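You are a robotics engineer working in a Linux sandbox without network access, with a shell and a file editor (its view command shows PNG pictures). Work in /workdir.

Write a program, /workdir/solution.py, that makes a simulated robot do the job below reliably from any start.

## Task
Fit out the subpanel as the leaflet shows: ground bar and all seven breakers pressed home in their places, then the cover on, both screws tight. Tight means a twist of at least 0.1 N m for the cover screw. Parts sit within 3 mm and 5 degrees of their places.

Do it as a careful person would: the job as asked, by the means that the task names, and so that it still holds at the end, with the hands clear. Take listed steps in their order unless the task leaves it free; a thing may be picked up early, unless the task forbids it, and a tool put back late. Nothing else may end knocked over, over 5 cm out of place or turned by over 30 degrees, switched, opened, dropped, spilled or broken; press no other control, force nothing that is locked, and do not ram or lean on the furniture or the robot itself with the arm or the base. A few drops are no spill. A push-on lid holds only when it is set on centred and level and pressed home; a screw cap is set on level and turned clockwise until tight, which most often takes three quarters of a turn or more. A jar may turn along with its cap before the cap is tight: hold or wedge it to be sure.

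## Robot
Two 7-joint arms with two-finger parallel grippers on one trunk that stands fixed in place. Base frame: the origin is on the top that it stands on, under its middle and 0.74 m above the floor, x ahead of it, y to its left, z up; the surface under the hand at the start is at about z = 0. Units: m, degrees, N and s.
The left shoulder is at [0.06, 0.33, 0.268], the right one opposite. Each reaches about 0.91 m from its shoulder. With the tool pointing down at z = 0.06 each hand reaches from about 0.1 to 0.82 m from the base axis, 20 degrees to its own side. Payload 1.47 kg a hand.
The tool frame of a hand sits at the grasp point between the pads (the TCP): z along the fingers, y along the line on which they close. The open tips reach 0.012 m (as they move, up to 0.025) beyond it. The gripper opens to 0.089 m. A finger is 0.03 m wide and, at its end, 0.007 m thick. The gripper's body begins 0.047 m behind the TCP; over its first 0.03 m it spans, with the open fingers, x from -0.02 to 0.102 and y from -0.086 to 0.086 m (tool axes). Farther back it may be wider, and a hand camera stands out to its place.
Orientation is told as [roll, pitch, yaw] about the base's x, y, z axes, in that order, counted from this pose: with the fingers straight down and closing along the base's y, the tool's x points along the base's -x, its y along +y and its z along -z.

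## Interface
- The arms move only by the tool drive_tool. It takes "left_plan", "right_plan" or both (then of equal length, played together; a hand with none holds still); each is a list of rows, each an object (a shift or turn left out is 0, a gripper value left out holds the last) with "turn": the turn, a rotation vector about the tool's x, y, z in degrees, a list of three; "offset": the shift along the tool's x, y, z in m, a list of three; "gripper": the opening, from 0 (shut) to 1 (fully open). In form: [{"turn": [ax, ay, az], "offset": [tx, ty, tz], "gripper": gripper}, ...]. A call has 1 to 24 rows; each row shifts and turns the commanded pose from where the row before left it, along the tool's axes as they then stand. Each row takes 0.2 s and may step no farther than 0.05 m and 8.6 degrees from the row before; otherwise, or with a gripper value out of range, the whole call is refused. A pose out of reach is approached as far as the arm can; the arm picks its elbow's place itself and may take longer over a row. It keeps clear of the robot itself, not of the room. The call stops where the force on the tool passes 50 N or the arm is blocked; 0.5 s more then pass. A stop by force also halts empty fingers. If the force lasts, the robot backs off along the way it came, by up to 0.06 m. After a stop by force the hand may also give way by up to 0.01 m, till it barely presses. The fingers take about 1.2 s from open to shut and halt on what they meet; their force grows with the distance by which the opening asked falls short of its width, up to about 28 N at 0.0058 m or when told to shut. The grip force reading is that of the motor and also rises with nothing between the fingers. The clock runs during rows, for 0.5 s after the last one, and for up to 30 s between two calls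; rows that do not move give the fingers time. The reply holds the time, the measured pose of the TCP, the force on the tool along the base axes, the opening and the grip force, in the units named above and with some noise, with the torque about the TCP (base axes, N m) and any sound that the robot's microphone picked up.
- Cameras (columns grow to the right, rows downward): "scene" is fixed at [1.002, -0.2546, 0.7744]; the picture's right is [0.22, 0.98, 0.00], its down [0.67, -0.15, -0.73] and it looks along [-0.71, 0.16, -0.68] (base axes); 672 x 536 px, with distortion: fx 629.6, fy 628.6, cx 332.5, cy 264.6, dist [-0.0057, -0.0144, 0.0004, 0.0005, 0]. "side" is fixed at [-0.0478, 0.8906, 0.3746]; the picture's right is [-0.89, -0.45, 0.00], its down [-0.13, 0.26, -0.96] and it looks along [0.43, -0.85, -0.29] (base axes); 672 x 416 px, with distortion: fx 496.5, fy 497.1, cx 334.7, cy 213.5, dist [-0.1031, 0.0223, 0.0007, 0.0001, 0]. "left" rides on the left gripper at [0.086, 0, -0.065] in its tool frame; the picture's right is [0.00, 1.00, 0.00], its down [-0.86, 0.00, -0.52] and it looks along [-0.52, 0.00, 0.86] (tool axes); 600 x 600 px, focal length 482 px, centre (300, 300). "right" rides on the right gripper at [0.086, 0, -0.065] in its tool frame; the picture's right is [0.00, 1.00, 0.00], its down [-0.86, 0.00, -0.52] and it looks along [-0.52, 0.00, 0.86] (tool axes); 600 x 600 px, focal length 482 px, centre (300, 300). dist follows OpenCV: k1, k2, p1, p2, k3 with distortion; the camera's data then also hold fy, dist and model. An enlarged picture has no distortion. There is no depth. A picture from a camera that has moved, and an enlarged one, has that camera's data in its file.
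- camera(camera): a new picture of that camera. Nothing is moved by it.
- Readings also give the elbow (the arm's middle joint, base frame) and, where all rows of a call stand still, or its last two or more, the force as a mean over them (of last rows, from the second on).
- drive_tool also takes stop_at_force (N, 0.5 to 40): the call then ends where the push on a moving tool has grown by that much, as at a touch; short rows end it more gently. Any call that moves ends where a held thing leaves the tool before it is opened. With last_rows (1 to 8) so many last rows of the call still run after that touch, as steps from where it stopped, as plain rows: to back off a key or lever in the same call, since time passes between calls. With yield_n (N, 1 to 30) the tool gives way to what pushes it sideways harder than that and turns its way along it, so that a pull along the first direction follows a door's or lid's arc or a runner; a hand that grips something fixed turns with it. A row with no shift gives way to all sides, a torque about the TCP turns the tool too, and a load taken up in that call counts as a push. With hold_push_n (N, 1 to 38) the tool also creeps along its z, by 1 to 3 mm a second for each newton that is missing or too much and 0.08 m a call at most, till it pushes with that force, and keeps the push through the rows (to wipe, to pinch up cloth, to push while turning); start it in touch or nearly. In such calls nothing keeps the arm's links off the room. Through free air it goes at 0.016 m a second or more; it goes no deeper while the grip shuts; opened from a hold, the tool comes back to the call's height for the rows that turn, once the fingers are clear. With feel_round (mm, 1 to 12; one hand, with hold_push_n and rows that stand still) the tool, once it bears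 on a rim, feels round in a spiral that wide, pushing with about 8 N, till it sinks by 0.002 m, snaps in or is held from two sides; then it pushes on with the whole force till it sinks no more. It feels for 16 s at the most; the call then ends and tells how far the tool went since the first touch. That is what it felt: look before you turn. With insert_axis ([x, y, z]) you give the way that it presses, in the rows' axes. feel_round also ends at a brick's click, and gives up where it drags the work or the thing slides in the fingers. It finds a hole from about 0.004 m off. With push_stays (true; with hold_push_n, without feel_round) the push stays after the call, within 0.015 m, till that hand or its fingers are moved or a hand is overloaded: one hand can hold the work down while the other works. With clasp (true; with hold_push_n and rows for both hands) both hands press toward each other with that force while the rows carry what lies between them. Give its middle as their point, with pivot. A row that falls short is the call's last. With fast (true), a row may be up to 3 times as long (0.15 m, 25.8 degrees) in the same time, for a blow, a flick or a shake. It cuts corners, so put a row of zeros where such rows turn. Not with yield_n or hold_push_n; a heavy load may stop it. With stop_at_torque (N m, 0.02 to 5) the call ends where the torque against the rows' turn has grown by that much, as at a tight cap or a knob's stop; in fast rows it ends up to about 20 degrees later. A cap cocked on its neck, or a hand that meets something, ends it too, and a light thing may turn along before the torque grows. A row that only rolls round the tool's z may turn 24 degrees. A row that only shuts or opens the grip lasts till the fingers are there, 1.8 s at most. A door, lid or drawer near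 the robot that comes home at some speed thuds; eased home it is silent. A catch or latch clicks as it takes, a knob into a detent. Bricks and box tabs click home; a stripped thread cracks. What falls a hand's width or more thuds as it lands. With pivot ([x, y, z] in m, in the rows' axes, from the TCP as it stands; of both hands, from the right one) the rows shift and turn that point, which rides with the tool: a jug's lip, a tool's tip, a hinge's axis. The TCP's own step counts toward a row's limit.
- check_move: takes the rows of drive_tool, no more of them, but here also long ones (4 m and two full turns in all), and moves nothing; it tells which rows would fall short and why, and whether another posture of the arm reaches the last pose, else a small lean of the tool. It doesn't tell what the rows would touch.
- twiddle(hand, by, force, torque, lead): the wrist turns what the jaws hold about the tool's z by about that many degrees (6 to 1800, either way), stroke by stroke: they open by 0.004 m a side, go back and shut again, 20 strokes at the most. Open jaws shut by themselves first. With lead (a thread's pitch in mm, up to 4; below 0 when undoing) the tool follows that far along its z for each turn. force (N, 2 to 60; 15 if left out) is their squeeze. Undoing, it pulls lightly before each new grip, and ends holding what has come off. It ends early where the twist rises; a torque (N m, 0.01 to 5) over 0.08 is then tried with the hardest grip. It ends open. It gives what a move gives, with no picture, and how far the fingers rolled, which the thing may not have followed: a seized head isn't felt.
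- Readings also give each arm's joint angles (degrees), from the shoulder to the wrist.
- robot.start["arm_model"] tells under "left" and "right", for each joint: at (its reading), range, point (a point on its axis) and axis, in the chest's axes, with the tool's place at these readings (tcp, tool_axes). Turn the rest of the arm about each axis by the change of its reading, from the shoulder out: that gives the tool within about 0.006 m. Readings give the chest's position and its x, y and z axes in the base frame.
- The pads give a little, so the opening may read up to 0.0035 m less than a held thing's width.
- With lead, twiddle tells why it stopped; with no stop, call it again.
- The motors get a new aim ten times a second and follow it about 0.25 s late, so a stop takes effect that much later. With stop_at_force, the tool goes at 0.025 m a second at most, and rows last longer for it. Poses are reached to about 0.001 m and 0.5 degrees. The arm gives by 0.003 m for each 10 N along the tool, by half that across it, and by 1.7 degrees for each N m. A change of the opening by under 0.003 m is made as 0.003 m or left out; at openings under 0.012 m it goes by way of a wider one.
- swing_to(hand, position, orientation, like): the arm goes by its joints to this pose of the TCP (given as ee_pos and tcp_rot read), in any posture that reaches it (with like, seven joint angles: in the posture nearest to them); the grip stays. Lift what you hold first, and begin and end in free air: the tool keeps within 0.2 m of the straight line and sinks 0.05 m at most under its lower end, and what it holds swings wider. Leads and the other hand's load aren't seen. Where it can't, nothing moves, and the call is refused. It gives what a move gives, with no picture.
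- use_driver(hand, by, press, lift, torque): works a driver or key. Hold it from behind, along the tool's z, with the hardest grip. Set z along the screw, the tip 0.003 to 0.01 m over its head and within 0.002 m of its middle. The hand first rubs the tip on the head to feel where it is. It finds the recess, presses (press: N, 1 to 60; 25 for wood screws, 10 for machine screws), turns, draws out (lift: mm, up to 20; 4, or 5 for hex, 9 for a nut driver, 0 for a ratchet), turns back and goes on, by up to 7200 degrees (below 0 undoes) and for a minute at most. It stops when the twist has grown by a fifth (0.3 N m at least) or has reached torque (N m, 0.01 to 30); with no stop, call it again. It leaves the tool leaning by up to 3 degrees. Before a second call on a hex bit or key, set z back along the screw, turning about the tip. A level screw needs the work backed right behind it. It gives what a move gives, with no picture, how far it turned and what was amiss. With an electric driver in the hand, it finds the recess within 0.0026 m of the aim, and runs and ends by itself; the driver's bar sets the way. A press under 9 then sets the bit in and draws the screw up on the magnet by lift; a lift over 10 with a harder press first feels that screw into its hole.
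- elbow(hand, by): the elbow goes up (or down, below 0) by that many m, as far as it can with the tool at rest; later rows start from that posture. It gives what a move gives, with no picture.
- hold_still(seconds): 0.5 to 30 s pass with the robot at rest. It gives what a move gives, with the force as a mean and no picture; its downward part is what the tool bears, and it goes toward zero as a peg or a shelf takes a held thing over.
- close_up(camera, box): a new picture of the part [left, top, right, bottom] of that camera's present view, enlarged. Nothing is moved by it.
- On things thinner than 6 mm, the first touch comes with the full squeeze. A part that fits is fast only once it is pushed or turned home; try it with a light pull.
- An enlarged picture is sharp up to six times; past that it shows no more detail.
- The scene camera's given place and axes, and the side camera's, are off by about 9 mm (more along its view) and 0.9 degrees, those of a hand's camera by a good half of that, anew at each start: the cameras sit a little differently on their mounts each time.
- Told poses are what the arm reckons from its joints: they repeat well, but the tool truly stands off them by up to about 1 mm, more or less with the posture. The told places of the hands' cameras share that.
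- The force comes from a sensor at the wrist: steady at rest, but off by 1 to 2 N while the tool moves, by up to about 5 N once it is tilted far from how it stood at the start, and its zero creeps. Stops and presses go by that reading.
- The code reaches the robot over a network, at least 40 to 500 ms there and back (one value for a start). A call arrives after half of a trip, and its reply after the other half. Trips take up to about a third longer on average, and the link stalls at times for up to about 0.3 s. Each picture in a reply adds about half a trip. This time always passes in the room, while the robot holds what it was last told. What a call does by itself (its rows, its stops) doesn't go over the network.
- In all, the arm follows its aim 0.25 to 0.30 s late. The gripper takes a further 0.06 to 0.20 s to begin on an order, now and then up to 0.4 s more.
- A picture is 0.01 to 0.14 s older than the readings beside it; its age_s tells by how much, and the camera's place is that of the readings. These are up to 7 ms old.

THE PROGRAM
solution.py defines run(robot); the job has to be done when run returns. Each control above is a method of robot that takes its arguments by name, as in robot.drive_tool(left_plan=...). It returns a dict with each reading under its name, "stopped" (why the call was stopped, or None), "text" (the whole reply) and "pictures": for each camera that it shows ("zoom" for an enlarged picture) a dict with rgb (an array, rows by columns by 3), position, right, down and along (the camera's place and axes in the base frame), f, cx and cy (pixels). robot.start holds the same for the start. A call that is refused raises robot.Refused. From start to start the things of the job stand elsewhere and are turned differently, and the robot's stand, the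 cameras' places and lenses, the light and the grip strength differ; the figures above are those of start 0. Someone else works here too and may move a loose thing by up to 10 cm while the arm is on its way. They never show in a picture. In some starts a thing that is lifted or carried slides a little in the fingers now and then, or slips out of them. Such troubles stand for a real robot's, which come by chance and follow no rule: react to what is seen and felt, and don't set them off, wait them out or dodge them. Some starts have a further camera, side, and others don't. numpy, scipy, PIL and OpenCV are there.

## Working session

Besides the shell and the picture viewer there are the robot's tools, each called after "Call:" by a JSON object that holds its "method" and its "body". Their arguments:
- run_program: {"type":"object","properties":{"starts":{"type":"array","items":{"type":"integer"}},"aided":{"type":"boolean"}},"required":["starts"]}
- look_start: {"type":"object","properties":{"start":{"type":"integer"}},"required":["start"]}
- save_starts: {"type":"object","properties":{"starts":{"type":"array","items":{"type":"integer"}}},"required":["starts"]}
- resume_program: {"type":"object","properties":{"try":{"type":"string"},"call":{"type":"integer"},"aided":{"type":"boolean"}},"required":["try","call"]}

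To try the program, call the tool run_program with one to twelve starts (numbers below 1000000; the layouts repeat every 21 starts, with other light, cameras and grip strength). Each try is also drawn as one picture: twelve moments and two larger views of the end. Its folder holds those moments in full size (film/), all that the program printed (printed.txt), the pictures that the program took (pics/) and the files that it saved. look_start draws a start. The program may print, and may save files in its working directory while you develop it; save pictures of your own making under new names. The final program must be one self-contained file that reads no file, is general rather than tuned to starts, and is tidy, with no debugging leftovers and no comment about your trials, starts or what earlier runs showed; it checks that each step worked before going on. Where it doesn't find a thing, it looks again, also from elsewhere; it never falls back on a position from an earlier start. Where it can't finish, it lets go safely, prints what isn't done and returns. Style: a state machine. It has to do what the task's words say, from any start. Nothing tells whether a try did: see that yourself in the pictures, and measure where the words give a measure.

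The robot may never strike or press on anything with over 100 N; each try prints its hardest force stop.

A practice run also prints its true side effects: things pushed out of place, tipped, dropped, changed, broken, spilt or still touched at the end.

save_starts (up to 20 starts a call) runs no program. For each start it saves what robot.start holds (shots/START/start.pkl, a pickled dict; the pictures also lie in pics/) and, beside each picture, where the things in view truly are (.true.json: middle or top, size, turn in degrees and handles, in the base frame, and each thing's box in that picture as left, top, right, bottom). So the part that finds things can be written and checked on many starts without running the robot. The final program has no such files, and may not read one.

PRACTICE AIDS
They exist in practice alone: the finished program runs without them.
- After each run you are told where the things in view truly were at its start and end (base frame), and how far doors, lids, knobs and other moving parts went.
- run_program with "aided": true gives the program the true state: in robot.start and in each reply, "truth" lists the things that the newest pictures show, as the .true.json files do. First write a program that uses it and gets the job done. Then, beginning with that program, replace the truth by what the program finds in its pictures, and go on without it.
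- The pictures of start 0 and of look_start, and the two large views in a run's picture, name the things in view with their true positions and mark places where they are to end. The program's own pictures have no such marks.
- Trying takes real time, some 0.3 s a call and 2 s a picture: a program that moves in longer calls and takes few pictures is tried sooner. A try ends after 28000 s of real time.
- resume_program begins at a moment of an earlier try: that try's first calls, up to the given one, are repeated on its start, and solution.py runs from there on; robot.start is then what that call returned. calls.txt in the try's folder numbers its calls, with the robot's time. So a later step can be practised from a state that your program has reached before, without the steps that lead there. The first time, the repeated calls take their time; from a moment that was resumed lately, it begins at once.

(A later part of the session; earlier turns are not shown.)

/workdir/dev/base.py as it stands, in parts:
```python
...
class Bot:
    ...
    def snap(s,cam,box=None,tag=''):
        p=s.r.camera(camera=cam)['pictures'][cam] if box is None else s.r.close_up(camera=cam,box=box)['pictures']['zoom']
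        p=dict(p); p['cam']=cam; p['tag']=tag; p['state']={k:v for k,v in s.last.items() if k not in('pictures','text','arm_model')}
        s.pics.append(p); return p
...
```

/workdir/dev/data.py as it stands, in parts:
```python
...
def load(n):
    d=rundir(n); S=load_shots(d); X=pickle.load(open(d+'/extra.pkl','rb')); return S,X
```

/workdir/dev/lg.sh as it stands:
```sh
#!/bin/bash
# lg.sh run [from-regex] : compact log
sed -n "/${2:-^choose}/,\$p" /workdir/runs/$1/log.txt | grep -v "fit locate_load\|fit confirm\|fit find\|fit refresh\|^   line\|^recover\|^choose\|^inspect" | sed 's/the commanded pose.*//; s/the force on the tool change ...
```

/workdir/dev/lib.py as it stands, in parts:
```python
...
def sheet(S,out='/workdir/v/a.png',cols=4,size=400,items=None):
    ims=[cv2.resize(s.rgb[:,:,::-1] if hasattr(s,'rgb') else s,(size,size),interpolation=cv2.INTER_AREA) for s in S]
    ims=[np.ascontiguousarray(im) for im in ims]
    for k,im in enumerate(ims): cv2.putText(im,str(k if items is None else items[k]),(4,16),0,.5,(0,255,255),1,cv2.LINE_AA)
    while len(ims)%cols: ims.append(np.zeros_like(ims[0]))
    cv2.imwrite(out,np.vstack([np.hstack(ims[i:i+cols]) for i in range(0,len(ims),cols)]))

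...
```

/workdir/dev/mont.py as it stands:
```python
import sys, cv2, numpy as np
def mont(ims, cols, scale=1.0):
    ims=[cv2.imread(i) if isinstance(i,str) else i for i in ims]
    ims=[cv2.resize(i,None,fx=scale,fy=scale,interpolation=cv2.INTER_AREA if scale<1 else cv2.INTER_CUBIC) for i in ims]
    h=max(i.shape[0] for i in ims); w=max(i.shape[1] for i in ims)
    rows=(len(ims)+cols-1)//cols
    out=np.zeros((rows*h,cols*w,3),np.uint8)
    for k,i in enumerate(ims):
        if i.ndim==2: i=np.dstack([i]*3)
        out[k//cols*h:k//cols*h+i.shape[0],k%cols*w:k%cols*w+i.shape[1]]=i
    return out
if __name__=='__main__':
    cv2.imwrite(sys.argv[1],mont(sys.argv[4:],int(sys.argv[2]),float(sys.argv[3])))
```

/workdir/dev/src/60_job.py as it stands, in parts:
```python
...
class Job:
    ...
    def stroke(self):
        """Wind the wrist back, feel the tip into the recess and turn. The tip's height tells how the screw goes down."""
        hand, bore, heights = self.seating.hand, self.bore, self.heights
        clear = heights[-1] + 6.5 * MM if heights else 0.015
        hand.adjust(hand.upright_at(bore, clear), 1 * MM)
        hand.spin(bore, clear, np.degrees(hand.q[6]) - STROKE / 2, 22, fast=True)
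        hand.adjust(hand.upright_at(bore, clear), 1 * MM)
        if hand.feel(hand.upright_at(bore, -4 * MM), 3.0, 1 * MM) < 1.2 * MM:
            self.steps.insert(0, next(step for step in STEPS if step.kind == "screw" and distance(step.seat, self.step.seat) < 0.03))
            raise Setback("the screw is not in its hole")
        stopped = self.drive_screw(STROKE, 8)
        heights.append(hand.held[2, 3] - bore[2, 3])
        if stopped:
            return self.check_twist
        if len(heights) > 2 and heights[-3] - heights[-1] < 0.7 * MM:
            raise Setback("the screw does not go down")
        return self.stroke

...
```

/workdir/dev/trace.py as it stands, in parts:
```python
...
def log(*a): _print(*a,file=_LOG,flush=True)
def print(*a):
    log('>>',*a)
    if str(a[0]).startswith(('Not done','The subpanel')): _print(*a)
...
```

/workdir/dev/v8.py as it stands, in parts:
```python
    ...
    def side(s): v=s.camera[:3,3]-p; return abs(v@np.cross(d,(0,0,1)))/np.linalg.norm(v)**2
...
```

```bash
cd /workdir; for n in 64 65 68 76 82; do echo "== $n"; sed -n '/Done: far screw in/,$p' runs/041_start$n/log.txt | grep "drive_screw\|^>>\|   sound\|fit find_tip" | sed 's/   drive_screw //; s/False //; s/q7 //; s/F\[.*M/M/; s/sound load in tool/S/; s/fit find_tip driver/tip/;s/ M\[[^,]*,[^,]*,/ m/; s/>> //; s/  */ /g' | tr '\n' '|' | sed 's/|S/\nS/g; s/| S/\nS/g'; echo; done | cut -c1-640
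```

```text
== 64
Done: far screw in its hole.
S [ 0.2 1.1 187.8] r[-179.9 0. -180. ]| tip pic782 share 0.97 d[ 0.1 -0. 0. ] a0.1|h [-2.1 1.1 5.8] -109 m 0.05]|h [-1.2 0.9 5.1] -139 m 0.04]|h [-1. 1.2 4.3] -145 m 0.04]|h [-1.7 1.7 3.3] -146 m 0.05]|h [-2.2 1.5 2.5] -146 m 0.05]|h [-1.2 1.3 2. ] -146 m 0.06]|h [-1.2 1.4 1. ] -145 m 0.05]|h [-1.5 1.3 -0. ] -145 m 0.05]|True h [ 0.6 -0.3 0.1] -25 m 0.04]|True h [ 0.4 -0.7 -0.2] -31 m 0.03]|Done: near screw tight.
S [ -2.1 0.4 186.1] r[179.8 1. 180. ]| tip pic858 share 1.00 d[-0.1 0.1 -0. ] a0.1|h [0.4 1.7 5.9] -144 m 0.04]|h [-0.5 1.5 5. ] -145 m 0.04]|h [-0.7 1.4 4.3] -145 m 0.04]|h [-1.4 1.9 3.2] -144 m 0.04]|h [-1.3 1.8 6.4] -145 m 0.03]
Setback: the screw does not go down.
S [ -4.8 -0.2 188.8] r[179.6 1.9 180. ]| tip pic908 share 1.00 d[-0.2 -0. 0. ] a0.1|h [0.7 1.1 2.2] -143 m 0.01]|h [0.3 0.9 1.3] -144 m 0.05]|True h [0.4 1.2 0.4] -144 m 0.07]|True h [0.6 1.2 0.4] -145 m 0.03]|Done: far screw tight.|Done: screwdriver back in its place.|The subpanel is fitted out.|
== 65
Done: far screw in its hole.
Setback: there is no way to pick up the screwdriver.
Setback: the left arm was stopped on its way: stopped (left hand): the held thing left the tool; the commanded pose is now the measured one.
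S [ -0.4 0.6 185.6] r[179.6 -0.2 -0. ]| tip pic849 share 1.00 d[-0. -0.1 -0. ] a0.1|h [0.9 0.6 6.1] -118 m 0.0]|h [3.4 0.3 5.1] -140 m 0.01]|h [1.6 0.1 4.2] -144 m 0.0]|h [ 1.2 -0.5 3.2] -145 m 0.01]|h [ 1.4 -0.6 2. ] -145 m 0.0]|h [1.7 0.4 0.7] -145 m 0.0]|h [ 2.6 0.3 -0.2] -145 m 0.0]|True h [ 0.5 -0.2 -1.3] -133 m -0.01]|True h [ 0.9 -0.3 -1.3] -138 m -0.01]|Done: near screw tight.
S [ 0.1 1. 184.6] r[179.7 -0.1 -0. ]| tip pic921 share 1.00 d[0.1 0.1 0. ] a0.1|h [ 0.1 -0.6 6.1] -142 m 0.0]|h [ 1.8 -0.9 5.1] -145 m 0.0]|h [ 0.9 -0.8 4.2] -146 m 0.0]|h [ 2.5 -0.5 3. ] -145 m 0.01]|h [-0.2 -0.3 2.2] -146 m 0.0]|h [ 0.7 -1.1 1.5] -145 m 0.01]|h [ 0.3 -0.3 0.4] -146 m 0.0]|h [ 3.3 -1.3 5.3] -145 m 0.03]
Setback: the screw does not go down.
S [ 1.1 1.7 189.3] r[179.4 0.2 -0. ]| tip pic994 share 1.00 d[ 0.1 -0.1 0. ] a0.1|True h [ 0.9 -0.6 1. ] 94 m -0.01]|True h [ 0.8 -0.6 0.9] 88 m 0.01]|Done: far screw tight.|Done: screwdriver back in its place.|The subpanel is fitted out.|
== 68
Done: far screw in its hole.
S [ 0.8 -0.2 183.6] r[179.9 -0.3 0. ]| tip pic854 share 1.00 d[-0. 0.2 0. ] a0.1|h [-0.5 -0.3 6.1] -124 m 0.01]|h [-0.2 -0.3 5.1] -141 m 0.01]|h [0.1 0.2 4.6] -143 m 0.0]|h [0.2 0.6 4. ] -144 m 0.0]|h [0.7 0.2 3. ] -144 m 0.0]|h [-0. 0.4 2.1] -145 m 0.0]|h [0.3 0.2 1. ] -145 m 0.01]|True h [-0.3 -0.1 0.2] -145 m 0.03]|True h [ 0. -0. 0.3] -146 m 0.0]|Done: near screw tight.
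S [ 0.2 -0.5 182.5] r[-179.9 -0.7 0. ]| tip pic926 share 0.97 d[ 0. -0.1 0. ] a0.1|h [ 0.9 -0.5 6. ] -138 m 0.01]|h [ 0.9 -0.5 5.2] -145 m 0.02]|h [ 0.6 -0.5 4.2] -145 m 0.01]|h [ 0.4 -0.3 3.3] -146 m 0.01]|h [ 0.1 -0.5 2.5] -145 m 0.01]|h [-0. -0.5 1.6] -146 m 0.01]|h [ 0.7 -1. 0.7] -145 m 0.02]|h [ 0. -1.7 -0.1] -145 m 0.02]|True h [-0. -0.4 -0.3] 83 m 0.01]|True h [-0.4 -0.7 -0.3] 78 m 0.02]|Done: far screw tight.|Done: screwdriver back in its place.|The subpanel is fitted out.|
== 76
Done: far screw in its hole.
S [ 0. -1.2 185.6] r[-179.7 -0.1 0. ]| tip pic897 share 1.00 d[0.1 0. 0. ] a0.1|h [ 2. -0.6 6.1] -122 m 0.02]|h [ 1.8 -2.5 5.4] -145 m 0.03]|h [ 1.9 -3.4 4.5] -148 m 0.03]|h [ 0.8 -2. 3.5] -147 m 0.02]|h [ 0.7 -1.5 2.6] -147 m 0.02]|h [ 1.5 -2.3 1.7] -146 m 0.03]|h [ 1.6 -2. 1. ] -146 m 0.03]|h [-0.6 -0.8 3.3] -146 m 0.03]
Setback: the screw does not go down.
S [ 1.9 0.1 186.7] r[179.8 0.9 0. ]| tip pic969 share 1.00 d[-0.1 0.1 -0. ] a0.1|True h [-0.5 -1.1 0.8] 69 m 0.02]|True h [-0.5 -0.6 0.8] 63 m 0.03]|Done: near screw tight.
S [ 2.4 0.9 189.4] r[179.6 0.9 0. ]| tip pic991 share 1.00 d[-0. 0.2 0. ] a0.1|h [-0.9 0.5 5.8] -142 m 0.02]|h [-0.6 1.5 8.1] -143 m 0.03]|h [-0.2 1.4 7.3] -144 m 0.03]
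Setback: the screw does not go down.
S [ -2.4 0.8 192.7] r[179.6 -0.7 0. ]| tip pic1027 share 0.98 d[-0. 0.2 -0. ] a0.1|h [0.4 0.1 3.8] -143 m 0.03]|h [ 0.7 -0.4 2.8] -144 m 0.02]|h [-0.4 0.5 2. ] -143 m 0.01]|h [-0. -0.1 1.3] -144 m 0.02]|True h [-0.8 0.7 0.3] -112 m 0.02]|True h [-0.7 0.7 0.3] -116 m 0.01]|Done: far screw tight.|Done: screwdriver back in its place.|The subpanel is fitted out.|
== 82
Done: far screw in its hole.
S [ 0.7 -0.5 186.7] r[179.9 0. 0. ]| tip pic821 share 1.00 d[0.1 0. 0. ] a0.1|h [1.3 0.1 6. ] -115 m 0.01]|h [ 1.2 -1.3 5.4] -141 m 0.01]|h [ 1.9 -1.4 4.4] -146 m 0.0]|h [1. 0.6 6.5] -146 m 0.01]
Setback: the screw does not go down.
S [ 1.7 0.8 186. ] r[179.5 0.5 0. ]| tip pic864 share 1.00 d[ 0.1 -0. 0. ] a0.1|h [0.8 0.1 3.3] -123 m 0.01]|h [ 1.3 -0.7 2.5] -140 m 0.02]|h [ 1.6 -0.9 1.6] -144 m 0.01]|h [ 1.2 -0.7 0.8] -145 m 0.01]|True h [1.7 0. 0.5] 29 m 0.0]|True h [ 1.9 -0.3 0.5] 26 m -0.01]|Done: near screw tight.
S [ -0.6 -0.3 185.3] r[180. -0.7 0. ]| tip pic911 share 0.98 d[ 0.2 -0.1 0. ] a0.1|h [ 0.6 -0.6 6.3] -145 m 0.0]|h [ 2.4 -1.8 5.1] -145 m 0.01]|h [ 1.6 -0. 7.3] -145 m 0.01]
Setback: the screw does not go down.
S [ -1.6 1.7 183.7] r[179.3 -1.1 0. ]| tip pic946 share 1.00 d[ 0.1 -0.1 0. ] a0.1|h [-0.1 0.5 3.8] -145 m 0.0]|h [ 1.5 -0.8 2.5] -145 m 0.0]|h [0.7 1.1 4.6] -145 m -0.02]
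Setback: the screw does not go down.
S [ -2.1 0.7 187. ] r[179.6 -1.1 0. ]| tip pic981 share 1.00 d[-0. 0.1 -0. ] a0.1|h [-0.3 0.7 1.5] -146 m 0.0]|h [0.7 1.1 3.5] -145 m 0.0]|True h [ 1.1 -0.8 0.1] -11 m -0.02]|True h [ 1.4 -1.1 0.2] -19 m 0.0]|Done: far screw tight.|Done: screwdriver back in its place.|The subpanel is fitted out.|
```

```bash
cd /workdir; cat dev/src/30_arm.py | sed -n 1,117p
```

```text
# ------------------------------------------------------------------------------------------------
# Arm kinematics, for many postures at once. Joint angles are in radians.
# ------------------------------------------------------------------------------------------------

FOLDING = np.radians([0, 0, 0, 5, 0, 0, 0])     # the elbow may fold right up to its limit


def skew(v):
    return np.array([[0, -v[2], v[1]], [v[2], 0, -v[0]], [-v[1], v[0], 0]])


class Arm:
    def __init__(self, name, start):
        model = start["arm_model"][name]
        chest = pose(np.array(start["chest axes"], float).T, start["chest position"])
        self.name = name
        self.reference = np.radians(model["at"])
        self.limits = np.radians(model["range"])
        self.points = apply(chest, model["point"])
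        self.axes = np.array(model["axis"]) @ chest[:3, :3].T
        self.axes /= np.linalg.norm(self.axes, axis=1, keepdims=True)
        self.skews = np.array([skew(axis) for axis in self.axes])
        self.tool = chest @ pose(Rotation.from_matrix(np.array(model["tool_axes"]).T).as_matrix(), model["tcp"])
        self.shoulder = self.points[0]
        self.handed = np.sign(self.axes[0, 2])
        self.ball_link, self.ball_centre, self.ball_radius = self._balls()

    def _balls(self):
        """Balls that enclose the links from the shoulder to the flange."""
        shoulder, _, upper, elbow, wrist, _, flange = self.points
        forearm = wrist + self.axes[4] * ((elbow - wrist) @ self.axes[4])
        knuckle = flange + self.axes[6] * ((wrist - flange) @ self.axes[6])
        balls = [(1, shoulder + share * (upper - shoulder), 0.075) for share in (0.0, 0.35, 0.7)]
        balls += [(2, elbow, 0.095)]
        balls += [(3, forearm + share * (wrist - forearm), 0.062) for share in (0.1, 0.33, 0.56, 0.78)]
        balls += [(4, wrist, 0.07), (5, knuckle, 0.058), (5, (knuckle + flange) / 2, 0.052)]
        return tuple(np.array(column) for column in zip(*balls))

    def _links(self, q):
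        """Rotation and shift of each link from the reference posture."""
        change = q - self.reference
        R, p = np.broadcast_to(np.eye(3), (len(q), 3, 3)), np.zeros((len(q), 3))
        rotations, shifts = [], []
        for K, point, angle in zip(self.skews, self.points, change.T):
            own = np.eye(3) + np.sin(angle)[:, None, None] * K + (1 - np.cos(angle))[:, None, None] * (K @ K)
            turned = R @ own
            R, p = turned, p + R @ point - turned @ point
            rotations.append(R)
            shifts.append(p)
        return np.stack(rotations, 1), np.stack(shifts, 1)

    def _tool_of(self, R, p):
        T = np.tile(np.eye(4), (len(R), 1, 1))
        T[:, :3, :3] = R[:, 6] @ self.tool[:3, :3]
        T[:, :3, 3] = R[:, 6] @ self.tool[:3, 3] + p[:, 6]
        return T

    def layout(self, q):
        """The tool's poses and the centres of the arm's balls."""
        R, p = self._links(q)
        balls = np.einsum("nkij,kj->nki", R[:, self.ball_link], self.ball_centre) + p[:, self.ball_link]
        return self._tool_of(R, p), balls

    def solve(self, targets, q, rounds=25):
        """Damped least squares from the postures q. Gives the postures and which of them got there."""
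        low, high = self.limits.T
        for step in range(rounds + 1):
            R, p = self._links(q)
            T = self._tool_of(R, p)
            twist = Rotation.from_matrix(targets[:, :3, :3] @ T[:, :3, :3].transpose(0, 2, 1)).as_rotvec()
            error = np.hstack([targets[:, :3, 3] - T[:, :3, 3], 0.25 * twist])
            size = np.linalg.norm(error, axis=1)
            if step == rounds or size.max() < 1e-4:
                return q, size < 5e-4
            axes = np.einsum("nkij,kj->nki", R, self.axes)
            points = np.einsum("nkij,kj->nki", R, self.points) + p
            J = np.concatenate([np.cross(axes, T[:, None, :3, 3] - points), 0.25 * axes], axis=2)
            damping = (1e-5 + 0.05 * size ** 2)[:, None, None] * np.eye(6)
            move = (J @ np.linalg.solve(J.transpose(0, 2, 1) @ J + damping, error[..., None]))[..., 0]
            move *= np.minimum(1, 0.5 / np.maximum(np.abs(move).max(1, keepdims=True), 1e-9))
            q = q + move
            q[:, ::2] = (q[:, ::2] + np.pi) % (2 * np.pi) - np.pi
            q[:, 1::2] = np.clip(q[:, 1::2], low[1::2], high[1::2])

    def seeds(self, targets, swivel, flipped=False):
        """Elbow-up postures that nearly reach the targets, with the upper arm rolled by `swivel`."""
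        upper, fore = 0.2977, 0.3512
        wrist = targets[:, :3, 3] - 0.247 * targets[:, :3, 2] - self.shoulder
        out = np.maximum(np.hypot(wrist[:, 0], wrist[:, 1]) + 0.06 * targets[:, 2, 2], 0.05)
        span = np.clip(np.hypot(out, wrist[:, 2]), 0.12, 0.63)
        bend = np.arccos((upper ** 2 + fore ** 2 - span ** 2) / (2 * upper * fore))
        lift = np.arccos((upper ** 2 + span ** 2 - fore ** 2) / (2 * upper * span))
        q = np.zeros((len(targets), 7))
        q[:, 0] = np.arctan2(wrist[:, 1], wrist[:, 0]) - swivel
        q[:, 1] = np.pi / 2 - np.arctan2(wrist[:, 2], out) - lift - 0.177
        q[:, 2] = swivel
        q[:, 3] = np.pi + 0.4 - bend
        forearm = (Rotation.from_euler("ZYZ", q[:, :3]) * Rotation.from_rotvec(q[:, 3:4] * (0, 1, 0))).as_matrix()
        rest = forearm.transpose(0, 2, 1) @ targets[:, :3, :3] * (-1, -1, 1)
        q[:, 4] = np.arctan2(rest[:, 1, 2], rest[:, 0, 2])
        q[:, 5] = np.arccos(np.clip(rest[:, 2, 2], -1, 1))
        q[:, 6] = np.arctan2(rest[:, 2, 1], -rest[:, 2, 0])
        if flipped:
            q[:, 4:] = q[:, 4:] * (1, -1, 1) + (np.pi, 0, np.pi)
        q[:, ::2] = (q[:, ::2] * self.handed + np.pi) % (2 * np.pi) - np.pi
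        return q

    def strain(self, q):
        """How awkward postures are: twisted, near a limit or near a singularity. Infinite if unusable."""
        room = np.degrees(np.minimum(q - self.limits[:, 0], self.limits[:, 1] - q + FOLDING)).min(1)
        back, elbow, wrist = np.degrees([-q[:, 1], q[:, 3], np.abs(q[:, 5])])
        cost = (0.25 * q[:, 2] ** 2 + 0.2 * q[:, 4] ** 2 + 0.03 * q[:, 6] ** 2 + 0.5 * (q[:, 5] < 0)
                + (np.maximum(25 - room, 0) / 15) ** 2 + (np.maximum(60 - elbow, 0) / 20) ** 2
                + (np.maximum(25 - wrist, 0) / 15) ** 2 + (np.maximum(back - 50, 0) / 10) ** 2)
        return np.where((room > 6) & (elbow > 33) & (wrist > 8), cost, np.inf)
```

```bash
cd /workdir; python - <<'EOF'
import re
for n in (64,65,68,76,82):
    L=open(f'runs/041_start{n}/log.txt').read().split('Done: far screw in')[1].split('\n'); prev=None; out=[]; lines=[]
    for l in L:
        if l.startswith('   line'): lines.append(l)
        if l.startswith('find_tip'): prev=None; out.append('|')
        m=re.match(r'   feel \w+ left \[(.*?)\] a([\d.]+)',l)
        if m: v=[float(x) for x in m[1].split()]; f=-4-v[2]; a=m[2]
        m=re.match(r'   drive_screw (\w+) h \[(.*?)\]',l)
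        if m and f is not None:
            h=float(m[2].split()[2])
            if prev is not None: out.append(f"{f-prev:.1f}{'!' if h>prev+.5 or (prev_bad and h>prev-2) else ''}(a{a})")
            prev_bad=prev is not None and h>prev+.5
            prev=h; f=None
    print(n,' '.join(out))
EOF
sed -n '/^find_tip call 9[0-9][0-9]/,$p' runs/041_start82/log.txt | grep -A9 "^stroke" | sed -n 11,32p | cut -c1-120; python - <<'EOF'
import pickle,numpy as np
s=pickle.load(open('/workdir/runs/041_start82/start.pkl','rb'))
for h in('left','right'): m=s['arm_model'][h]; print(h,np.round(m['axis'][0],2),np.round(np.dot(m['axis'][6],m['tool_axes'][2]),3))
EOF
```

```text
64 | 1.6(a0.6) 2.2(a0.2) 1.3(a0.2) 2.1(a0.4) 3.2(a0.4) 2.8(a0.2) 1.8(a0.3) 1.6(a0.3) | 1.4(a0.3) 2.2(a0.6) 3.1(a0.1) 5.3!(a0.6) | 1.1(a0.2) 1.4(a0.3)
65 | 0.9(a0.1) 1.6(a0.1) 1.2(a0.3) 1.0(a0.2) 2.0(a0.1) 1.2(a0.2) 1.2(a0.1) | 1.2(a0.0) 1.2(a0.2) 1.1(a0.2) 1.4(a0.2) 1.2(a0.1) 1.1(a0.1) 7.0!(a0.0) |
68 | 1.0(a0.1) 1.3(a0.2) 1.1(a0.2) 0.7(a0.1) 0.7(a0.0) 0.7(a0.1) 1.1(a0.1) | 1.3(a0.1) 1.6(a0.4) 1.0(a0.4) 1.3(a0.2) 0.8(a0.2) 1.3(a0.2) 2.9(a0.3) 0.9(a0.4)
76 | 0.1(a0.2) 0.9(a0.2) 0.8(a0.2) 1.3(a0.3) 0.9(a0.3) 1.5(a0.2) 2.9!(a0.1) | | 3.2!(a0.3) 0.3!(a0.3) | 1.0(a0.1) 1.1(a0.2) 0.9(a0.1) 0.8(a0.3)
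82 | 1.0(a0.1) 1.1(a0.1) 2.9!(a0.3) | 0.0(a0.2) 1.2(a0.1) 1.1(a0.2) 0.9(a0.1) | 1.2(a0.3) 3.0!(a0.2) | 3.0(a0.5) 4.1!(a0.2) | 3.2!(a0.3) 0.0(a0.3)
   line left left [ 0.7  0.4 -0.8] a0.4
   line left left [-0.3 -0.1  0. ] a0.4
   [924] drive_tool left {'stop_at_force': 3.0} ["stopped in row 8 (left hand): the force on the tool changed by as much
   line left left [ -0.1   0.3 -11.5] a0.3
   feel left left [ -0.1   0.3 -11.5] a0.3 F[-0.5  0.4  0.5]
   drive_screw False h [ 2.4 -1.8  5.1] q7 -145 F[-0.9  0.7  8.5] M[-0.01, 0.18, 0.01]
stroke call 926 t 2091 cpu 173
   line left left [ 1.  -0.4  5.3] a0.4
   line left left [0.3 0.1 0.3] a0.4
   line left left [ 0.3 -0.1 -0.6] a0.3
   [931] drive_tool left {'stop_at_force': 3.0} ["stopped in row 8 (left hand): the force on the tool changed by as much
   line left left [ -0.   -0.  -12.1] a0.2
   feel left left [ -0.   -0.  -12.1] a0.2 F[-0.1  0.4  1. ]
   drive_screw False h [ 1.6 -0.   7.3] q7 -145 F[-0.7  0.8  8.5] M[0.06, 0.14, 0.01]
>> Setback: the screw does not go down.
recover call 933 t 2112 cpu 173
--
stroke call 947 t 2138 cpu 174
   line left left [ 0.1 -0.  -0. ] a0.2
   line left left [ 0.1  0.1 -0.5] a0.2
   [951] drive_tool left {'stop_at_force': 3.0} ["stopped in row 14 (left hand): the force on the tool changed by as muc
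   line left left [-0.5 -0.1 -9.8] a0.1
left [ 0.  0. -1.] -1.0
right [0. 0. 1.] 1.0
```

```bash
cd /workdir; sed -n 114,122p runs/041_start73/calls.txt; cat dev/snap.py dev/tv.py | head -60; ls runs/041_start73/film | head -20
```

```text
114 224.6 s drive_tool
115 226.7 s drive_tool
116 228.2 s drive_tool
117 228.4 s camera
118 230.6 s drive_tool
119 234.3 s swing_to
120 236.0 s swing_to
121 237.8 s drive_tool
122 239.3 s drive_tool
from tv import *
class FakeRobot:
    class Refused(Exception): pass
    def __init__(s,start): s.start=start
def job_at(run,c=None):
    d=f'/workdir/runs/{run}'; SN=pickle.load(open(d+'/snap.pkl','rb')); c=max(SN) if c is None else c
    job=Job(FakeRobot(pickle.load(open(d+'/start.pkl','rb'))))
    src=open('/workdir/dev/trace.py').read(); ns=dict(globals()); exec(src[src.index('def _restore'):src.index('_SNAP={}')],ns); ns['_restore'](job,SN[c][1])
    if 'readings' in SN[c][1]: job.hands[0].link.readings=SN[c][1]['readings']
    return job
"""tv.py run call [call..] : traced pictures with their fits"""
from lib import *
def traced(run):
    d=f'/workdir/runs/{run}'; S,F,tr=pickle.load(open(d+'/trace.pkl','rb')); out={}
    files=sorted(glob.glob(d+'/pics/*.png'),key=lambda f:int(os.path.basename(f).split('_')[0]))[-len(S):]
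    def get(c):
        p=next(s for s in S if s['call']==c); h=FakeHand(p['hand']); h.mount=p['mount']
        f=files[[s['call'] for s in S].index(c)]; R=(p['tool']@CAMERA_MOUNT)[:3,:3]
        s=Shot(dict(p,rgb=cv2.imread(f)[:,:,::-1].copy(),right=R[:,0],down=R[:,1],along=R[:,2]),h,p['tool'][:3,3],p['opening']); s.robot.axes,s.robot.centre,s.robot.half=p['robot']; s.opening=p['opening']
        return s,[f for f in F if f[0]==c]
    return get,S,F
if __name__=='__main__':
    get,S,F=traced(sys.argv[1]); ims=[]; cs=[int(a) for a in sys.argv[2:] if a.isdigit()]; full='full' in sys.argv
    for c in cs:
        s,fs=get(c); fs={f[1]:f for f in fs[::-1]}.values()
        sc=1200/s.size[0]; im=overlay(s,[] if 'raw' in sys.argv else [(SHAPES.get(k,SHAPES['panel']),T2) for _,k,T,T2,w in fs],sc,0.7)
        main=[f for f in fs if f[1]!='panel+' and f[1]!='panel']
        if main and not full:
            u=s.project(apply(main[0][3],corners_of(SHAPES[main[0][1]].bounds)))*sc; m=(u.min(0)+u.max(0))/2; r=int(min(max(np.ptp(u,axis=0).max()*.62,150),600)); m=np.clip(m,r,1200-r).astype(int); im=im[m[1]-r:m[1]+r,m[0]-r:m[0]+r]
        ims.append(im)
    n=len(cs); cols=min(n,3) if n<=6 else 4; sheet(ims,cols=cols,size={1:900,2:750,3:600,4:450}[cols],items=cs)
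00_0s.png
01_25s.png
02_66s.png
03_89s.png
04_140s.png
05_198s.png
06_261s.png
07_409s.png
08_526s.png
09_661s.png
10_932s.png
11_988s.png
```

```bash
cd /workdir/dev; cat > y1.py <<'EOF'
"""where and how fast loads were when they left the hand"""
from snap import *
import re
for d in sorted(glob.glob('/workdir/runs/0[24]*')):
    if not os.path.exists(d+'/log.txt') or not os.path.exists(d+'/snap.pkl'): continue
    if int(d.split('/')[-1][:3])<27: continue
    L=open(d+'/log.txt').read().split('\n'); SN=pickle.load(open(d+'/snap.pkl','rb')); st=None
    for i,l in enumerate(L):
        if ' call ' in l and not l.startswith(' '): st=l.split()[0]
        m=re.match(r'   \[(\d+)\] (\w+) (\w+).*held thing left',l)
        if m:
            c=min([k for k in SN if k>=int(m[1])],default=None)
            if c is None or 'readings' not in SN[c][1]: continue
            s=SN[c][1]; r=s['readings']; p=np.array(r[m[3]+'_ee_pos'])*1000
            nxt=next((x for x in L[i:] if x.startswith('   close_on')),'').split()
            print(d.split('/')[-1],m[1],st,m[2][:5],m[3][0],s['target'][0],'stop',p.round(),'py',round(s['panel'][0][1,3]*1000),'next',' '.join(nxt[2:3]+nxt[5:8]))
EOF
python y1.py | cut -c1-150
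```

```text
027_start23 43 regrip swing l bar stop [485. 596. 149.] py 341 next 
027_start38 68 regrip swing r bar stop [345.  93. 219.] py 440 next bar [352.3 163.3 28.8]
027_start38 91 pick drive l bar stop [352. 162. 110.] py 440 next bar [369.6 156.8 28.7]
029_start23 41 pick drive l bar stop [460. 737. 107.] py 341 next bar [471.5 744.3 26.8]
029_start23 178 seat_breaker drive l red stop [346. 423. 102.] py 341 next yellow [459.4 608. 28.1]
029_start38 336 regrip swing r green stop [353. 139. 220.] py 440 next green [370. 237.9 28.4]
029_start38 410 pick drive l yellow stop [358. 799. 107.] py 440 next yellow [355.1 804.1 27.6]
041_start63 62 set_down swing r bar stop [329. 269. 107.] py -60 next bar [346.2 337.7 26.7]
041_start63 372 regrip swing l yellow stop [168. 175. 144.] py -60 next yellow [166.2 121.9 32.
041_start63 613 regrip swing r screw stop [391. 149. 274.] py -60 next screw [423.9 339.2 26.
041_start65 55 regrip swing r bar stop [262.   8. 191.] py 340 next bar [251.2 -25.1 28.5]
041_start65 401 regrip swing l yellow stop [373.  63. 158.] py 340 next yellow [425.6 -26.3 40.6]
041_start65 427 set_down swing l yellow stop [426. -26. 120.] py 340 next yellow [428.5 -11.1 37.5]
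041_start65 786 regrip swing l driver stop [396. 146. 284.] py 340 next driver [413.3 76.5 25.1]
041_start68 254 regrip swing l blue stop [382. 262. 156.] py 440 next blue [500. 304.7 28.2]
041_start68 305 carry swing l blue stop [417. 195. 223.] py 440 next blue [428.1 209. 29.6]
041_start73 120 regrip swing l red stop [580. 313. 416.] py 40 next 
041_start76 257 regrip swing l yellow stop [103. 188. 166.] py 40 next yellow [102.7 189.2 25.3]
041_start76 557 pick drive l cover stop [371. 410. 113.] py 40 next cover [374.9 405.6 33.
041_start79 260 regrip swing l blue stop [399. 570. 196.] py 240 next blue [325.9 689.2 37.2]
041_start79 371 pick drive l yellow stop [166. 544. 107.] py 240 next yellow [180. 638.7 27.3]
041_start82 369 pick drive l green stop [124. 458. 105.] py 140 next green [133.1 459.9 33.8]
041_start82 507 pick drive l blue stop [522. 540. 109.] py 140 next blue [508.1 533.1 28.
```

```bash
cd /workdir/dev; cat > y2.py <<'EOF'
from lib import *
import json
ims=[]
for n,cy in ((10,.04),(4,.44),(16,.24)):
    j=json.load(open(glob.glob(f'/workdir/shots/{n}/**/*scene.json',recursive=True)[0])); im=cv2.imread(glob.glob(f'/workdir/shots/{n}/**/*scene.png',recursive=True)[0])[:,:,::-1].copy()
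    R=np.array([j['right'],j['down'],j['along']]); p=np.array(j['position'])
    for x in np.arange(-.3,1.01,.1):
        for y in np.arange(-1.,1.4,.1):
            l=R@(np.array([x,y,0])-p)
            if l[2]>.1:
                u=(l[:2]/l[2]*j['f']+(j['cx'],j['cy'])).astype(int); cv2.circle(im,tuple(map(int,u)),2,(255,0,0) if abs(x-.7)<.01 or abs(y-.5)<.01 or abs(x)<.01 else (0,0,255),-1)
    ims.append(im)
    f=glob.glob(f'/workdir/shots/{n}/**/*side.png',recursive=True)
sheet(ims,cols=3,size=600,items=[10,4,16])
EOF
python y2.py
```

```text
(no output)
```

View /workdir/v/a.png

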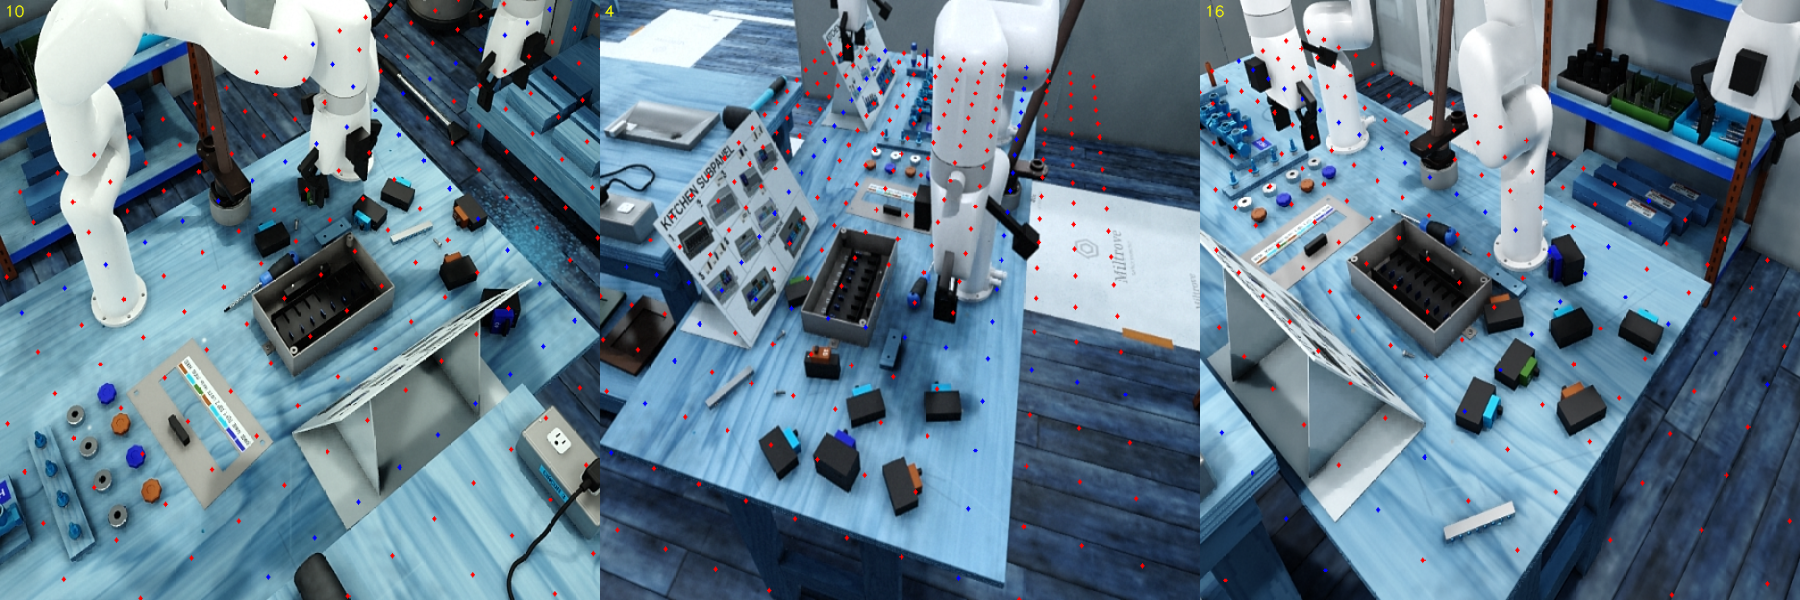

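```bash
cd /workdir; dev/lg.sh 041_start72 "Done: near screw in" | head -12 | cut -c1-150; echo; dev/lg.sh 041_start79 "Done: cover" | grep -v "fit polish" | cut -c1-130 | awk '/NONE/{n++; if(n%3!=1) next} {print}' | head -64; grep "take_stock screw" runs/041_start7[29]/log.txt
```

```text
>> Done: near screw in its hole.
examine call 659 t 1180
   polish screw pics[661, 663, 665] ok [0.5, 0.59, 3.0] at [454.6 446.6   3.6] tilt 81
pick call 666 t 1194
>> Setback: there is no way to pick up the screw.
examine call 666 t 1194
   polish screw pics[668, 670, 672] ok [0.42, 0.64, 3.0] at [454.5 446.1   4.3] tilt 83
pick call 673 t 1215
>> Setback: there is no way to pick up the screw.
examine call 673 t 1215
   polish screw pics[675, 677, 679] ok [0.41, 0.61, 3.0] at [454.3 446.3   4.4] tilt 82
pick call 680 t 1230

>> Done: cover on the box.
examine call 569 t 1183
   polish screw pics[571, 573, 575] NONE [0.07, 0.65, 3.0] at [409.1 329.2   4.4] tilt 82
>> Setback: the screw is not where it was seen.
search call 575 t 1198
   polish screw pics[577, 579, 581] ok [0.72, 0.43, 3.0] at [409.3 330.4   8.1] tilt 72
examine call 581 t 1223
   polish screw pics[583, 585, 587] NONE [0.12, 0.65, 3.0] at [409.  329.5   4.2] tilt 83
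>> Setback: the screw is not where it was seen.
search call 587 t 1239
   polish screw pics[589, 591, 593] NONE [0.34, 0.31, 3.0] at [481.6 319.   15.9] tilt 86
   polish screw pics[595, 597, 599] NONE [0.13, 0.27, 2.93] at [232.6 366.7  65.9] tilt 135
   polish screw pics[601, 604, 607] NONE [0.11, 0.39, 2.0] at [493.1 305.2  42.1] tilt 105
   polish screw pics[609, 613, 615] NONE [0.13, 0.24, 2.98] at [367.  115.2  67.7] tilt 162
   polish screw pics[619, 622, 625] NONE [0.43, 0.14, 0.71] at [408.3 293.8  33.1] tilt 95
   polish screw pics[628, 631, 635] ok [0.78, 0.42, 2.0] at [146.9 236.7   8.2] tilt 76
examine call 635 t 1440
   polish screw pics[639, 642, 644] NONE [-0.02, 0.22, 3.0] at [172.2 223.5   8.3] tilt 128
>> Setback: the screw is not where it was seen.
search call 644 t 1463
   polish screw pics[646, 648, 650] NONE [0.31, 0.22, 3.0] at [162.2  84.2  13. ] tilt 100
   polish screw pics[652, 654, 656] NONE [0.06, 0.32, 3.0] at [161.   84.   10.6] tilt 93
   polish screw pics[658, 662, 666] NONE [0.08, 0.51, 0.84] at [ 42.9 276.   30.1] tilt 149
   polish screw pics[668, 670, 674] NONE [0.08, 0.28, 2.96] at [368.2 117.7  67.3] tilt 153
   polish screw pics[676, 678, 680] NONE [0.13, 0.2, 2.91] at [230.5 369.1  66.8] tilt 146
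   polish screw pics[683, 685, 687] ok [0.42, 0.36, 3.0] at [197.  -12.4   9.4] tilt 161
examine call 687 t 1617
   polish screw pics[689, 691, 696] NONE [0.5, 0.31, 3.0] at [202.5 -12.2   8.7] tilt 162
>> Setback: the screw is not where it was seen.
search call 696 t 1641
   polish screw pics[698, 703, 705] NONE [0.41, 0.27, 3.0] at [167.9  25.3   7. ] tilt 113
   polish screw pics[707, 709, 711] NONE [0.51, 0.29, 1.09] at [  94.8 -283.     6.9] tilt 51
examine call 711 t 1694
   polish screw pics[716, 719, 723] NONE [-0.01, 0.3, 0.37] at [ 212.9 -278.5   11.5] tilt 92
>> Setback: the screw is not where it was seen.
search call 723 t 1736
   polish screw pics[725, 727, 731] NONE [0.06, 0.62, 3.0] at [ 187.2 -309.8    8.9] tilt 34
   polish screw pics[733, 737, 739] NONE [0.12, 0.56, 3.0] at [ 399.5 -303.2   18.1] tilt 134
   polish screw pics[741, 743, 745] NONE [0.07, 0.38, 1.44] at [  34.1 -288.9   15.2] tilt 80
   polish screw pics[747, 749, 752] NONE [-0.21, 0.63, 0.12] at [618.5  17.4 262.3] tilt 78
   polish screw pics[754, 757, 759] NONE [0.09, 0.19, 2.94] at [366.  119.5  67.1] tilt 150
   polish screw pics[764, 768, 770] NONE [0.19, 0.27, 3.0] at [161.   80.9  10.9] tilt 95
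   polish screw pics[772, 775, 778] NONE [-0.03, 0.39, 2.0] at [519.5 193.6  94.9] tilt 149
   polish screw pics[780, 782, 784] NONE [0.12, 0.2, 2.92] at [232.7 367.   66.7] tilt 137
   polish screw pics[786, 789, 793] NONE [0.1, 0.24, 3.0] at [227.  360.3  68.4] tilt 157
   polish screw pics[796, 799, 802] NONE [0.16, 0.3, 2.0] at [490.8 293.3  32.7] tilt 29
   polish screw pics[804, 806, 808] NONE [-0.01, 0.59, 1.0] at [176.9 817.1  18.1] tilt 127
   polish screw pics[810, 812, 814] NONE [-0.01, 0.4, 1.0] at [-80.7 794.   15.1] tilt 43
   polish screw pics[816, 818, 820] NONE [0.14, 0.25, 3.0] at [503.4 511.5   1.6] tilt 83
>> Setback: no screw is in sight.
examine call 820 t 2081
   polish screw pics[823, 826, 830] ok [0.31, 0.51, 3.0] at [145.  238.1   3.4] tilt 79
pick call 831 t 2116
   polish screw pics[836] ok [0.42, 0.58, 1.0] at [145.3 238.4   4.2] tilt 81
   feel left left [-0.3  0.4  0.2] a0.1 F[-0.5 -0.9 -0.3]
   close_on left screw 4.9/5.2 at [145.3 239.2  29.8] lean 30 G [-25.7   0.   14.7] r[180.   51.3 180. ] F[-0.6 -0.8 -0.3]
regrip call 841 t 2147
   locate_load left by left d[ 0. -0. -0.] a0.0 trust 0.0
set_down call 842 t 2147
   feel left left [ 0.  -0.2  0. ] a0.0 F[-1.1 -0.4 -0.6]
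   [850]  left {'stop_at_force': 2.0} ["stopped in row 5 (left hand): force; 
   feel left left [ 0.  -0.1 -0.5] a0.0 F[-1.  -0.4 -0.4]
search call 852 t 2172
   polish screw pics[855, 857, 859] NONE [0.14, 0.18, 2.87] at [229.6 369.8  66.5] tilt 140
runs/041_start72/log.txt:   take_stock screw [[454.0, 447.0, 4.0, 0.0], [139.0, 206.0, 4.0, 0.0]]
runs/041_start79/log.txt:   take_stock screw [[409.0, 331.0, 4.0, 0.0], [146.0, 238.0, 4.0, 0.0]]
```

```bash
cd /workdir; sed -n 1,69p dev/src/43_hunt.py; sed -n 93,160p dev/src/43_hunt.py
```

```text
# ------------------------------------------------------------------------------------------------
# Finding a thing that may lie in any way, from several sides
# ------------------------------------------------------------------------------------------------

def box_skin(box, spacing, tone, weight=1.0):
    """Rows of [point, normal times area, tone] spread over the faces of a box."""
    size = box[1] - box[0]
    counts = np.ceil(size / (spacing * MM)).astype(int)
    rows = []
    for axis, side in itertools.product(range(3), (0, 1)):
        shares = [[side] if k == axis else (np.arange(count) + 0.5) / count for k, count in enumerate(counts)]
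        points = box[0] + np.array(list(itertools.product(*shares))) * size
        facing = np.eye(3)[axis] * (2 * side - 1) * weight * size.prod() / size[axis] / len(points)
        rows.append(np.c_[points, np.tile(np.r_[facing, tone], (len(points), 1))])
    return np.vstack(rows)


def rod_skin(radius, low, high, rings, tone=0):
    """The same for an upright cylinder (mm)."""
    rows = []
    for angle, ring in itertools.product(np.arange(8) * np.pi / 4, np.arange(rings) + 0.5):
        outward = np.array((np.cos(angle + ring), np.sin(angle + ring), 0))
        area = np.pi * radius / 4 * (high - low) / rings
        rows.append(np.r_[radius * outward + (0, 0, low + ring / rings * (high - low)), area * MM * outward, tone / MM])
        rows += [np.r_[0.8 * radius * outward + (0, 0, z), 0, 0, way * np.pi * radius ** 2 / 8 * MM, tone / MM]
                 for z, way in ((low, -1), (high, 1)) if ring < 1]
    return np.array(rows) * MM


def skin_of(kind):
    """Points on a thing's surface. Tone 0 is that of its most telling colour."""
    boxes = SHAPES[kind].boxes
    if kind in BREAKERS:
        return np.vstack([box_skin(boxes[0], 15, 1, 0.35), box_skin(boxes[1], 8, 0), box_skin(boxes[2], 10, 1)])
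    if kind == "screw":
        return np.vstack([rod_skin(2.7, 0, 20, 8), rod_skin(5.4, 20, 23.8, 2)])
    if kind == "driver":
        return np.vstack([rod_skin(12, 105, 126, 4), rod_skin(14.5, 130, 188, 6, 1), rod_skin(15, 192, 204, 3)])
    if kind == "bar":
        return box_skin(boxes[0], 6, 0)
    return np.vstack([box_skin(box, 30, 0) for box in boxes[:-1]] + [box_skin(boxes[-1], 10, 1, 3)])


def tones_of(kind, shot, per_mm):
    """For each pixel and tone, from -1 to 1: does the picture show it?"""
    if kind in BREAKERS:
        return breaker_evidence(shot, kind)[..., ::-1]
    if kind == "driver":
        red, green, blue = np.moveaxis(shot.level, -1, 0)
        glow = red - green + (red - np.percentile(red[::4, ::4], 75)) / 4       # wood in shade is as warm, but darker
        orange = ramp(np.minimum(glow - 0.32, green - blue - 0.25), 0.1)
        return np.dstack([orange, np.minimum(breaker_evidence(shot, "red")[..., 0], -orange)])
    dark = ramp(shot.inky - np.percentile(shot.inky[::4, ::4], 25) - 1.2, 0.35)
    cool = ramp(shot.cool - np.percentile(shot.cool[::4, ::4], 15) - 0.2, 0.12)
    grey = np.minimum(cool, -dark)

    def standing_out(measure, within):
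        return measure - np.maximum(blurred(measure, within * per_mm), -0.5) - 0.5

    if kind == "bar":           # in the panel's shade it is dark, yet lighter than what is round it
        lighter = ramp(blurred(shot.bright, 0.5 * per_mm) - blurred(shot.bright, 10 * per_mm) - 0.05, 0.1)
        grey = np.maximum(standing_out(grey, 14), np.minimum(lighter, cool))
    elif kind == "screw":       # on the grey cover, only its glints give it away
        glints = blurred(np.abs(blurred(shot.bright, 0.3 * per_mm) - blurred(shot.bright, 1.2 * per_mm)), per_mm)
        on_grey = blurred(grey, 8 * per_mm) > 0.2
        grey = np.where(on_grey, standing_out(ramp(glints - 0.025, 0.015), 5), standing_out(grey, 5))
    return np.dstack([grey, dark])


    for sight in SIGHTS:
        areas.append(np.maximum(skin[:, 3:6] @ sight, 0) * ~own.hide(skin[:, :3], sight))
        shown = shape.marks_from(shape.middle + 0.3 * sight)
        shown = shown[~own.hide(shown[:, :3], sight), :6]
        marks.append(shown[np.linspace(0, len(shown) - 1, 90).astype(int)])
    areas = np.array(areas) / np.sum(areas, axis=1).mean()
    return np.float32(skin[areas.any(0)]), np.float32(areas[:, areas.any(0)]), np.float32(marks)


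class Witness:
    """A picture, made ready to rate many poses of one kind of thing at once."""

    def __init__(self, kind, shot, place, *known):
        self.kind, self.shot, self.camera = kind, shot, shot.camera
        self.per_mm = shot.focal * MM / np.linalg.norm(place - self.camera[:3, 3])
        rays = shot.rays(np.dstack(np.meshgrid(*((np.arange(150) + 0.5) * size / 150 for size in shot.size))))
        depth = np.min([np.full((150, 150), 9), *(solids.first_hit(self.camera[:3, 3], rays) for solids in known)], axis=0)
        self.depth = cv2.resize(np.float32(depth), tuple(shot.size.tolist()), interpolation=cv2.INTER_NEAREST)
        self.tones = np.ascontiguousarray(tones_of(kind, shot, self.per_mm), np.float32)
        level = blurred(shot.level, max(0.3 * self.per_mm, 0.5))
        across, down = np.gradient(level, axis=1), np.gradient(level, axis=0)
        strength = (across ** 2 + down ** 2).sum(-1, keepdims=True) + 3 * (0.025 / max(self.per_mm / 2, 1)) ** 2
        self.edges = np.dstack([(across ** 2 - down ** 2).sum(-1), 2 * (across * down).sum(-1)]) / strength
        self.focus(1.0)

    def focus(self, blur):
        """Blur the picture's measures by this many mm."""
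        self.soft_tones = blurred(self.tones, 0.5 * blur * self.per_mm)
        edges = blurred(self.edges, 0.5 * blur * self.per_mm) * np.sqrt(max(blur, 1))
        self.soft_edges = np.dstack([edges, np.ones_like(edges[..., 0])]).astype(np.float32)

    def lookup(self, image, local):
        """The image at points given in the camera's frame; zero where something known hides them."""
        pixels = local[..., :2] / np.maximum(local[..., 2:], 0.01) * self.shot.focal + self.shot.centre
        seen = self.shot.inside(pixels) & (sample(self.depth, pixels) > local[..., 2] - 4 * MM)
        return sample(image, pixels) * seen[..., None]

    def rate(self, poses):
        """For each pose: how well the colours bear it out, how well the edges do, and how much of it is in view."""
        skin, areas, marks = probes_of(self.kind)
        T = np.float32(inverse(self.camera) @ poses)
        turned, moved = T[:, :3, :3].transpose(0, 2, 1), T[:, None, :3, 3]
        sight = ((-(turned @ T[:, :3, 3:])[..., 0] - SHAPES[self.kind].middle) @ SIGHTS.T).argmax(1)
        tones = self.lookup(self.soft_tones, skin[:, :3] @ turned + moved)
        colours = np.where(skin[:, 6] == 0, tones[..., 0], tones[..., 1]) * areas[sight]
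        points, along = marks[sight, :, :3] @ turned + moved, marks[sight, :, 3:] @ turned
        u, v = np.moveaxis(along[..., :2] * points[..., 2:] - points[..., :2] * along[..., 2:], -1, 0)
        edges = self.lookup(self.soft_edges, points)
        aligned = (edges[..., 0] * (v * v - u * u) - edges[..., 1] * 2 * u * v) / (u * u + v * v + 1e-4)
        return np.c_[colours.sum(1), aligned.mean(1), edges[..., 2].mean(1)]


def held_screw(shot, T):
    """The pose of a screw in the fingers. One picture doesn't tell its distance, so it is sought across the view."""
    middle = pose(shot.tool[:3, :3], apply(T, SHAPES["screw"].middle))
    witness = Witness("screw", shot, middle[:3, 3])
    witness.focus(0.4)
    across = np.cross((0, 1, 0), apply(inverse(middle), shot.camera[:3, 3]))
    across /= np.linalg.norm(across)
    slides, sides, tilts = np.mgrid[-7:7.1:0.2, -1:1.1:0.25, -12:13:4].reshape(3, -1)
    steps = np.tile(np.eye(4), (len(slides), 1, 1))
    steps[:, :3, :3] = Rotation.from_rotvec(np.outer(tilts, (0, 1, 0)), degrees=True).as_matrix()
    steps[:, :3, 3] = (np.outer(slides, across) + np.outer(sides, (0, 1, 0))) * MM
    poses = middle @ steps @ inverse(middle) @ T
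    scores = witness.rate(poses)[:, 1] - 0.004 * np.abs(slides) - 0.01 * np.abs(tilts)
    return poses[scores.argmax()] if scores.max() > 0.42 else T
```

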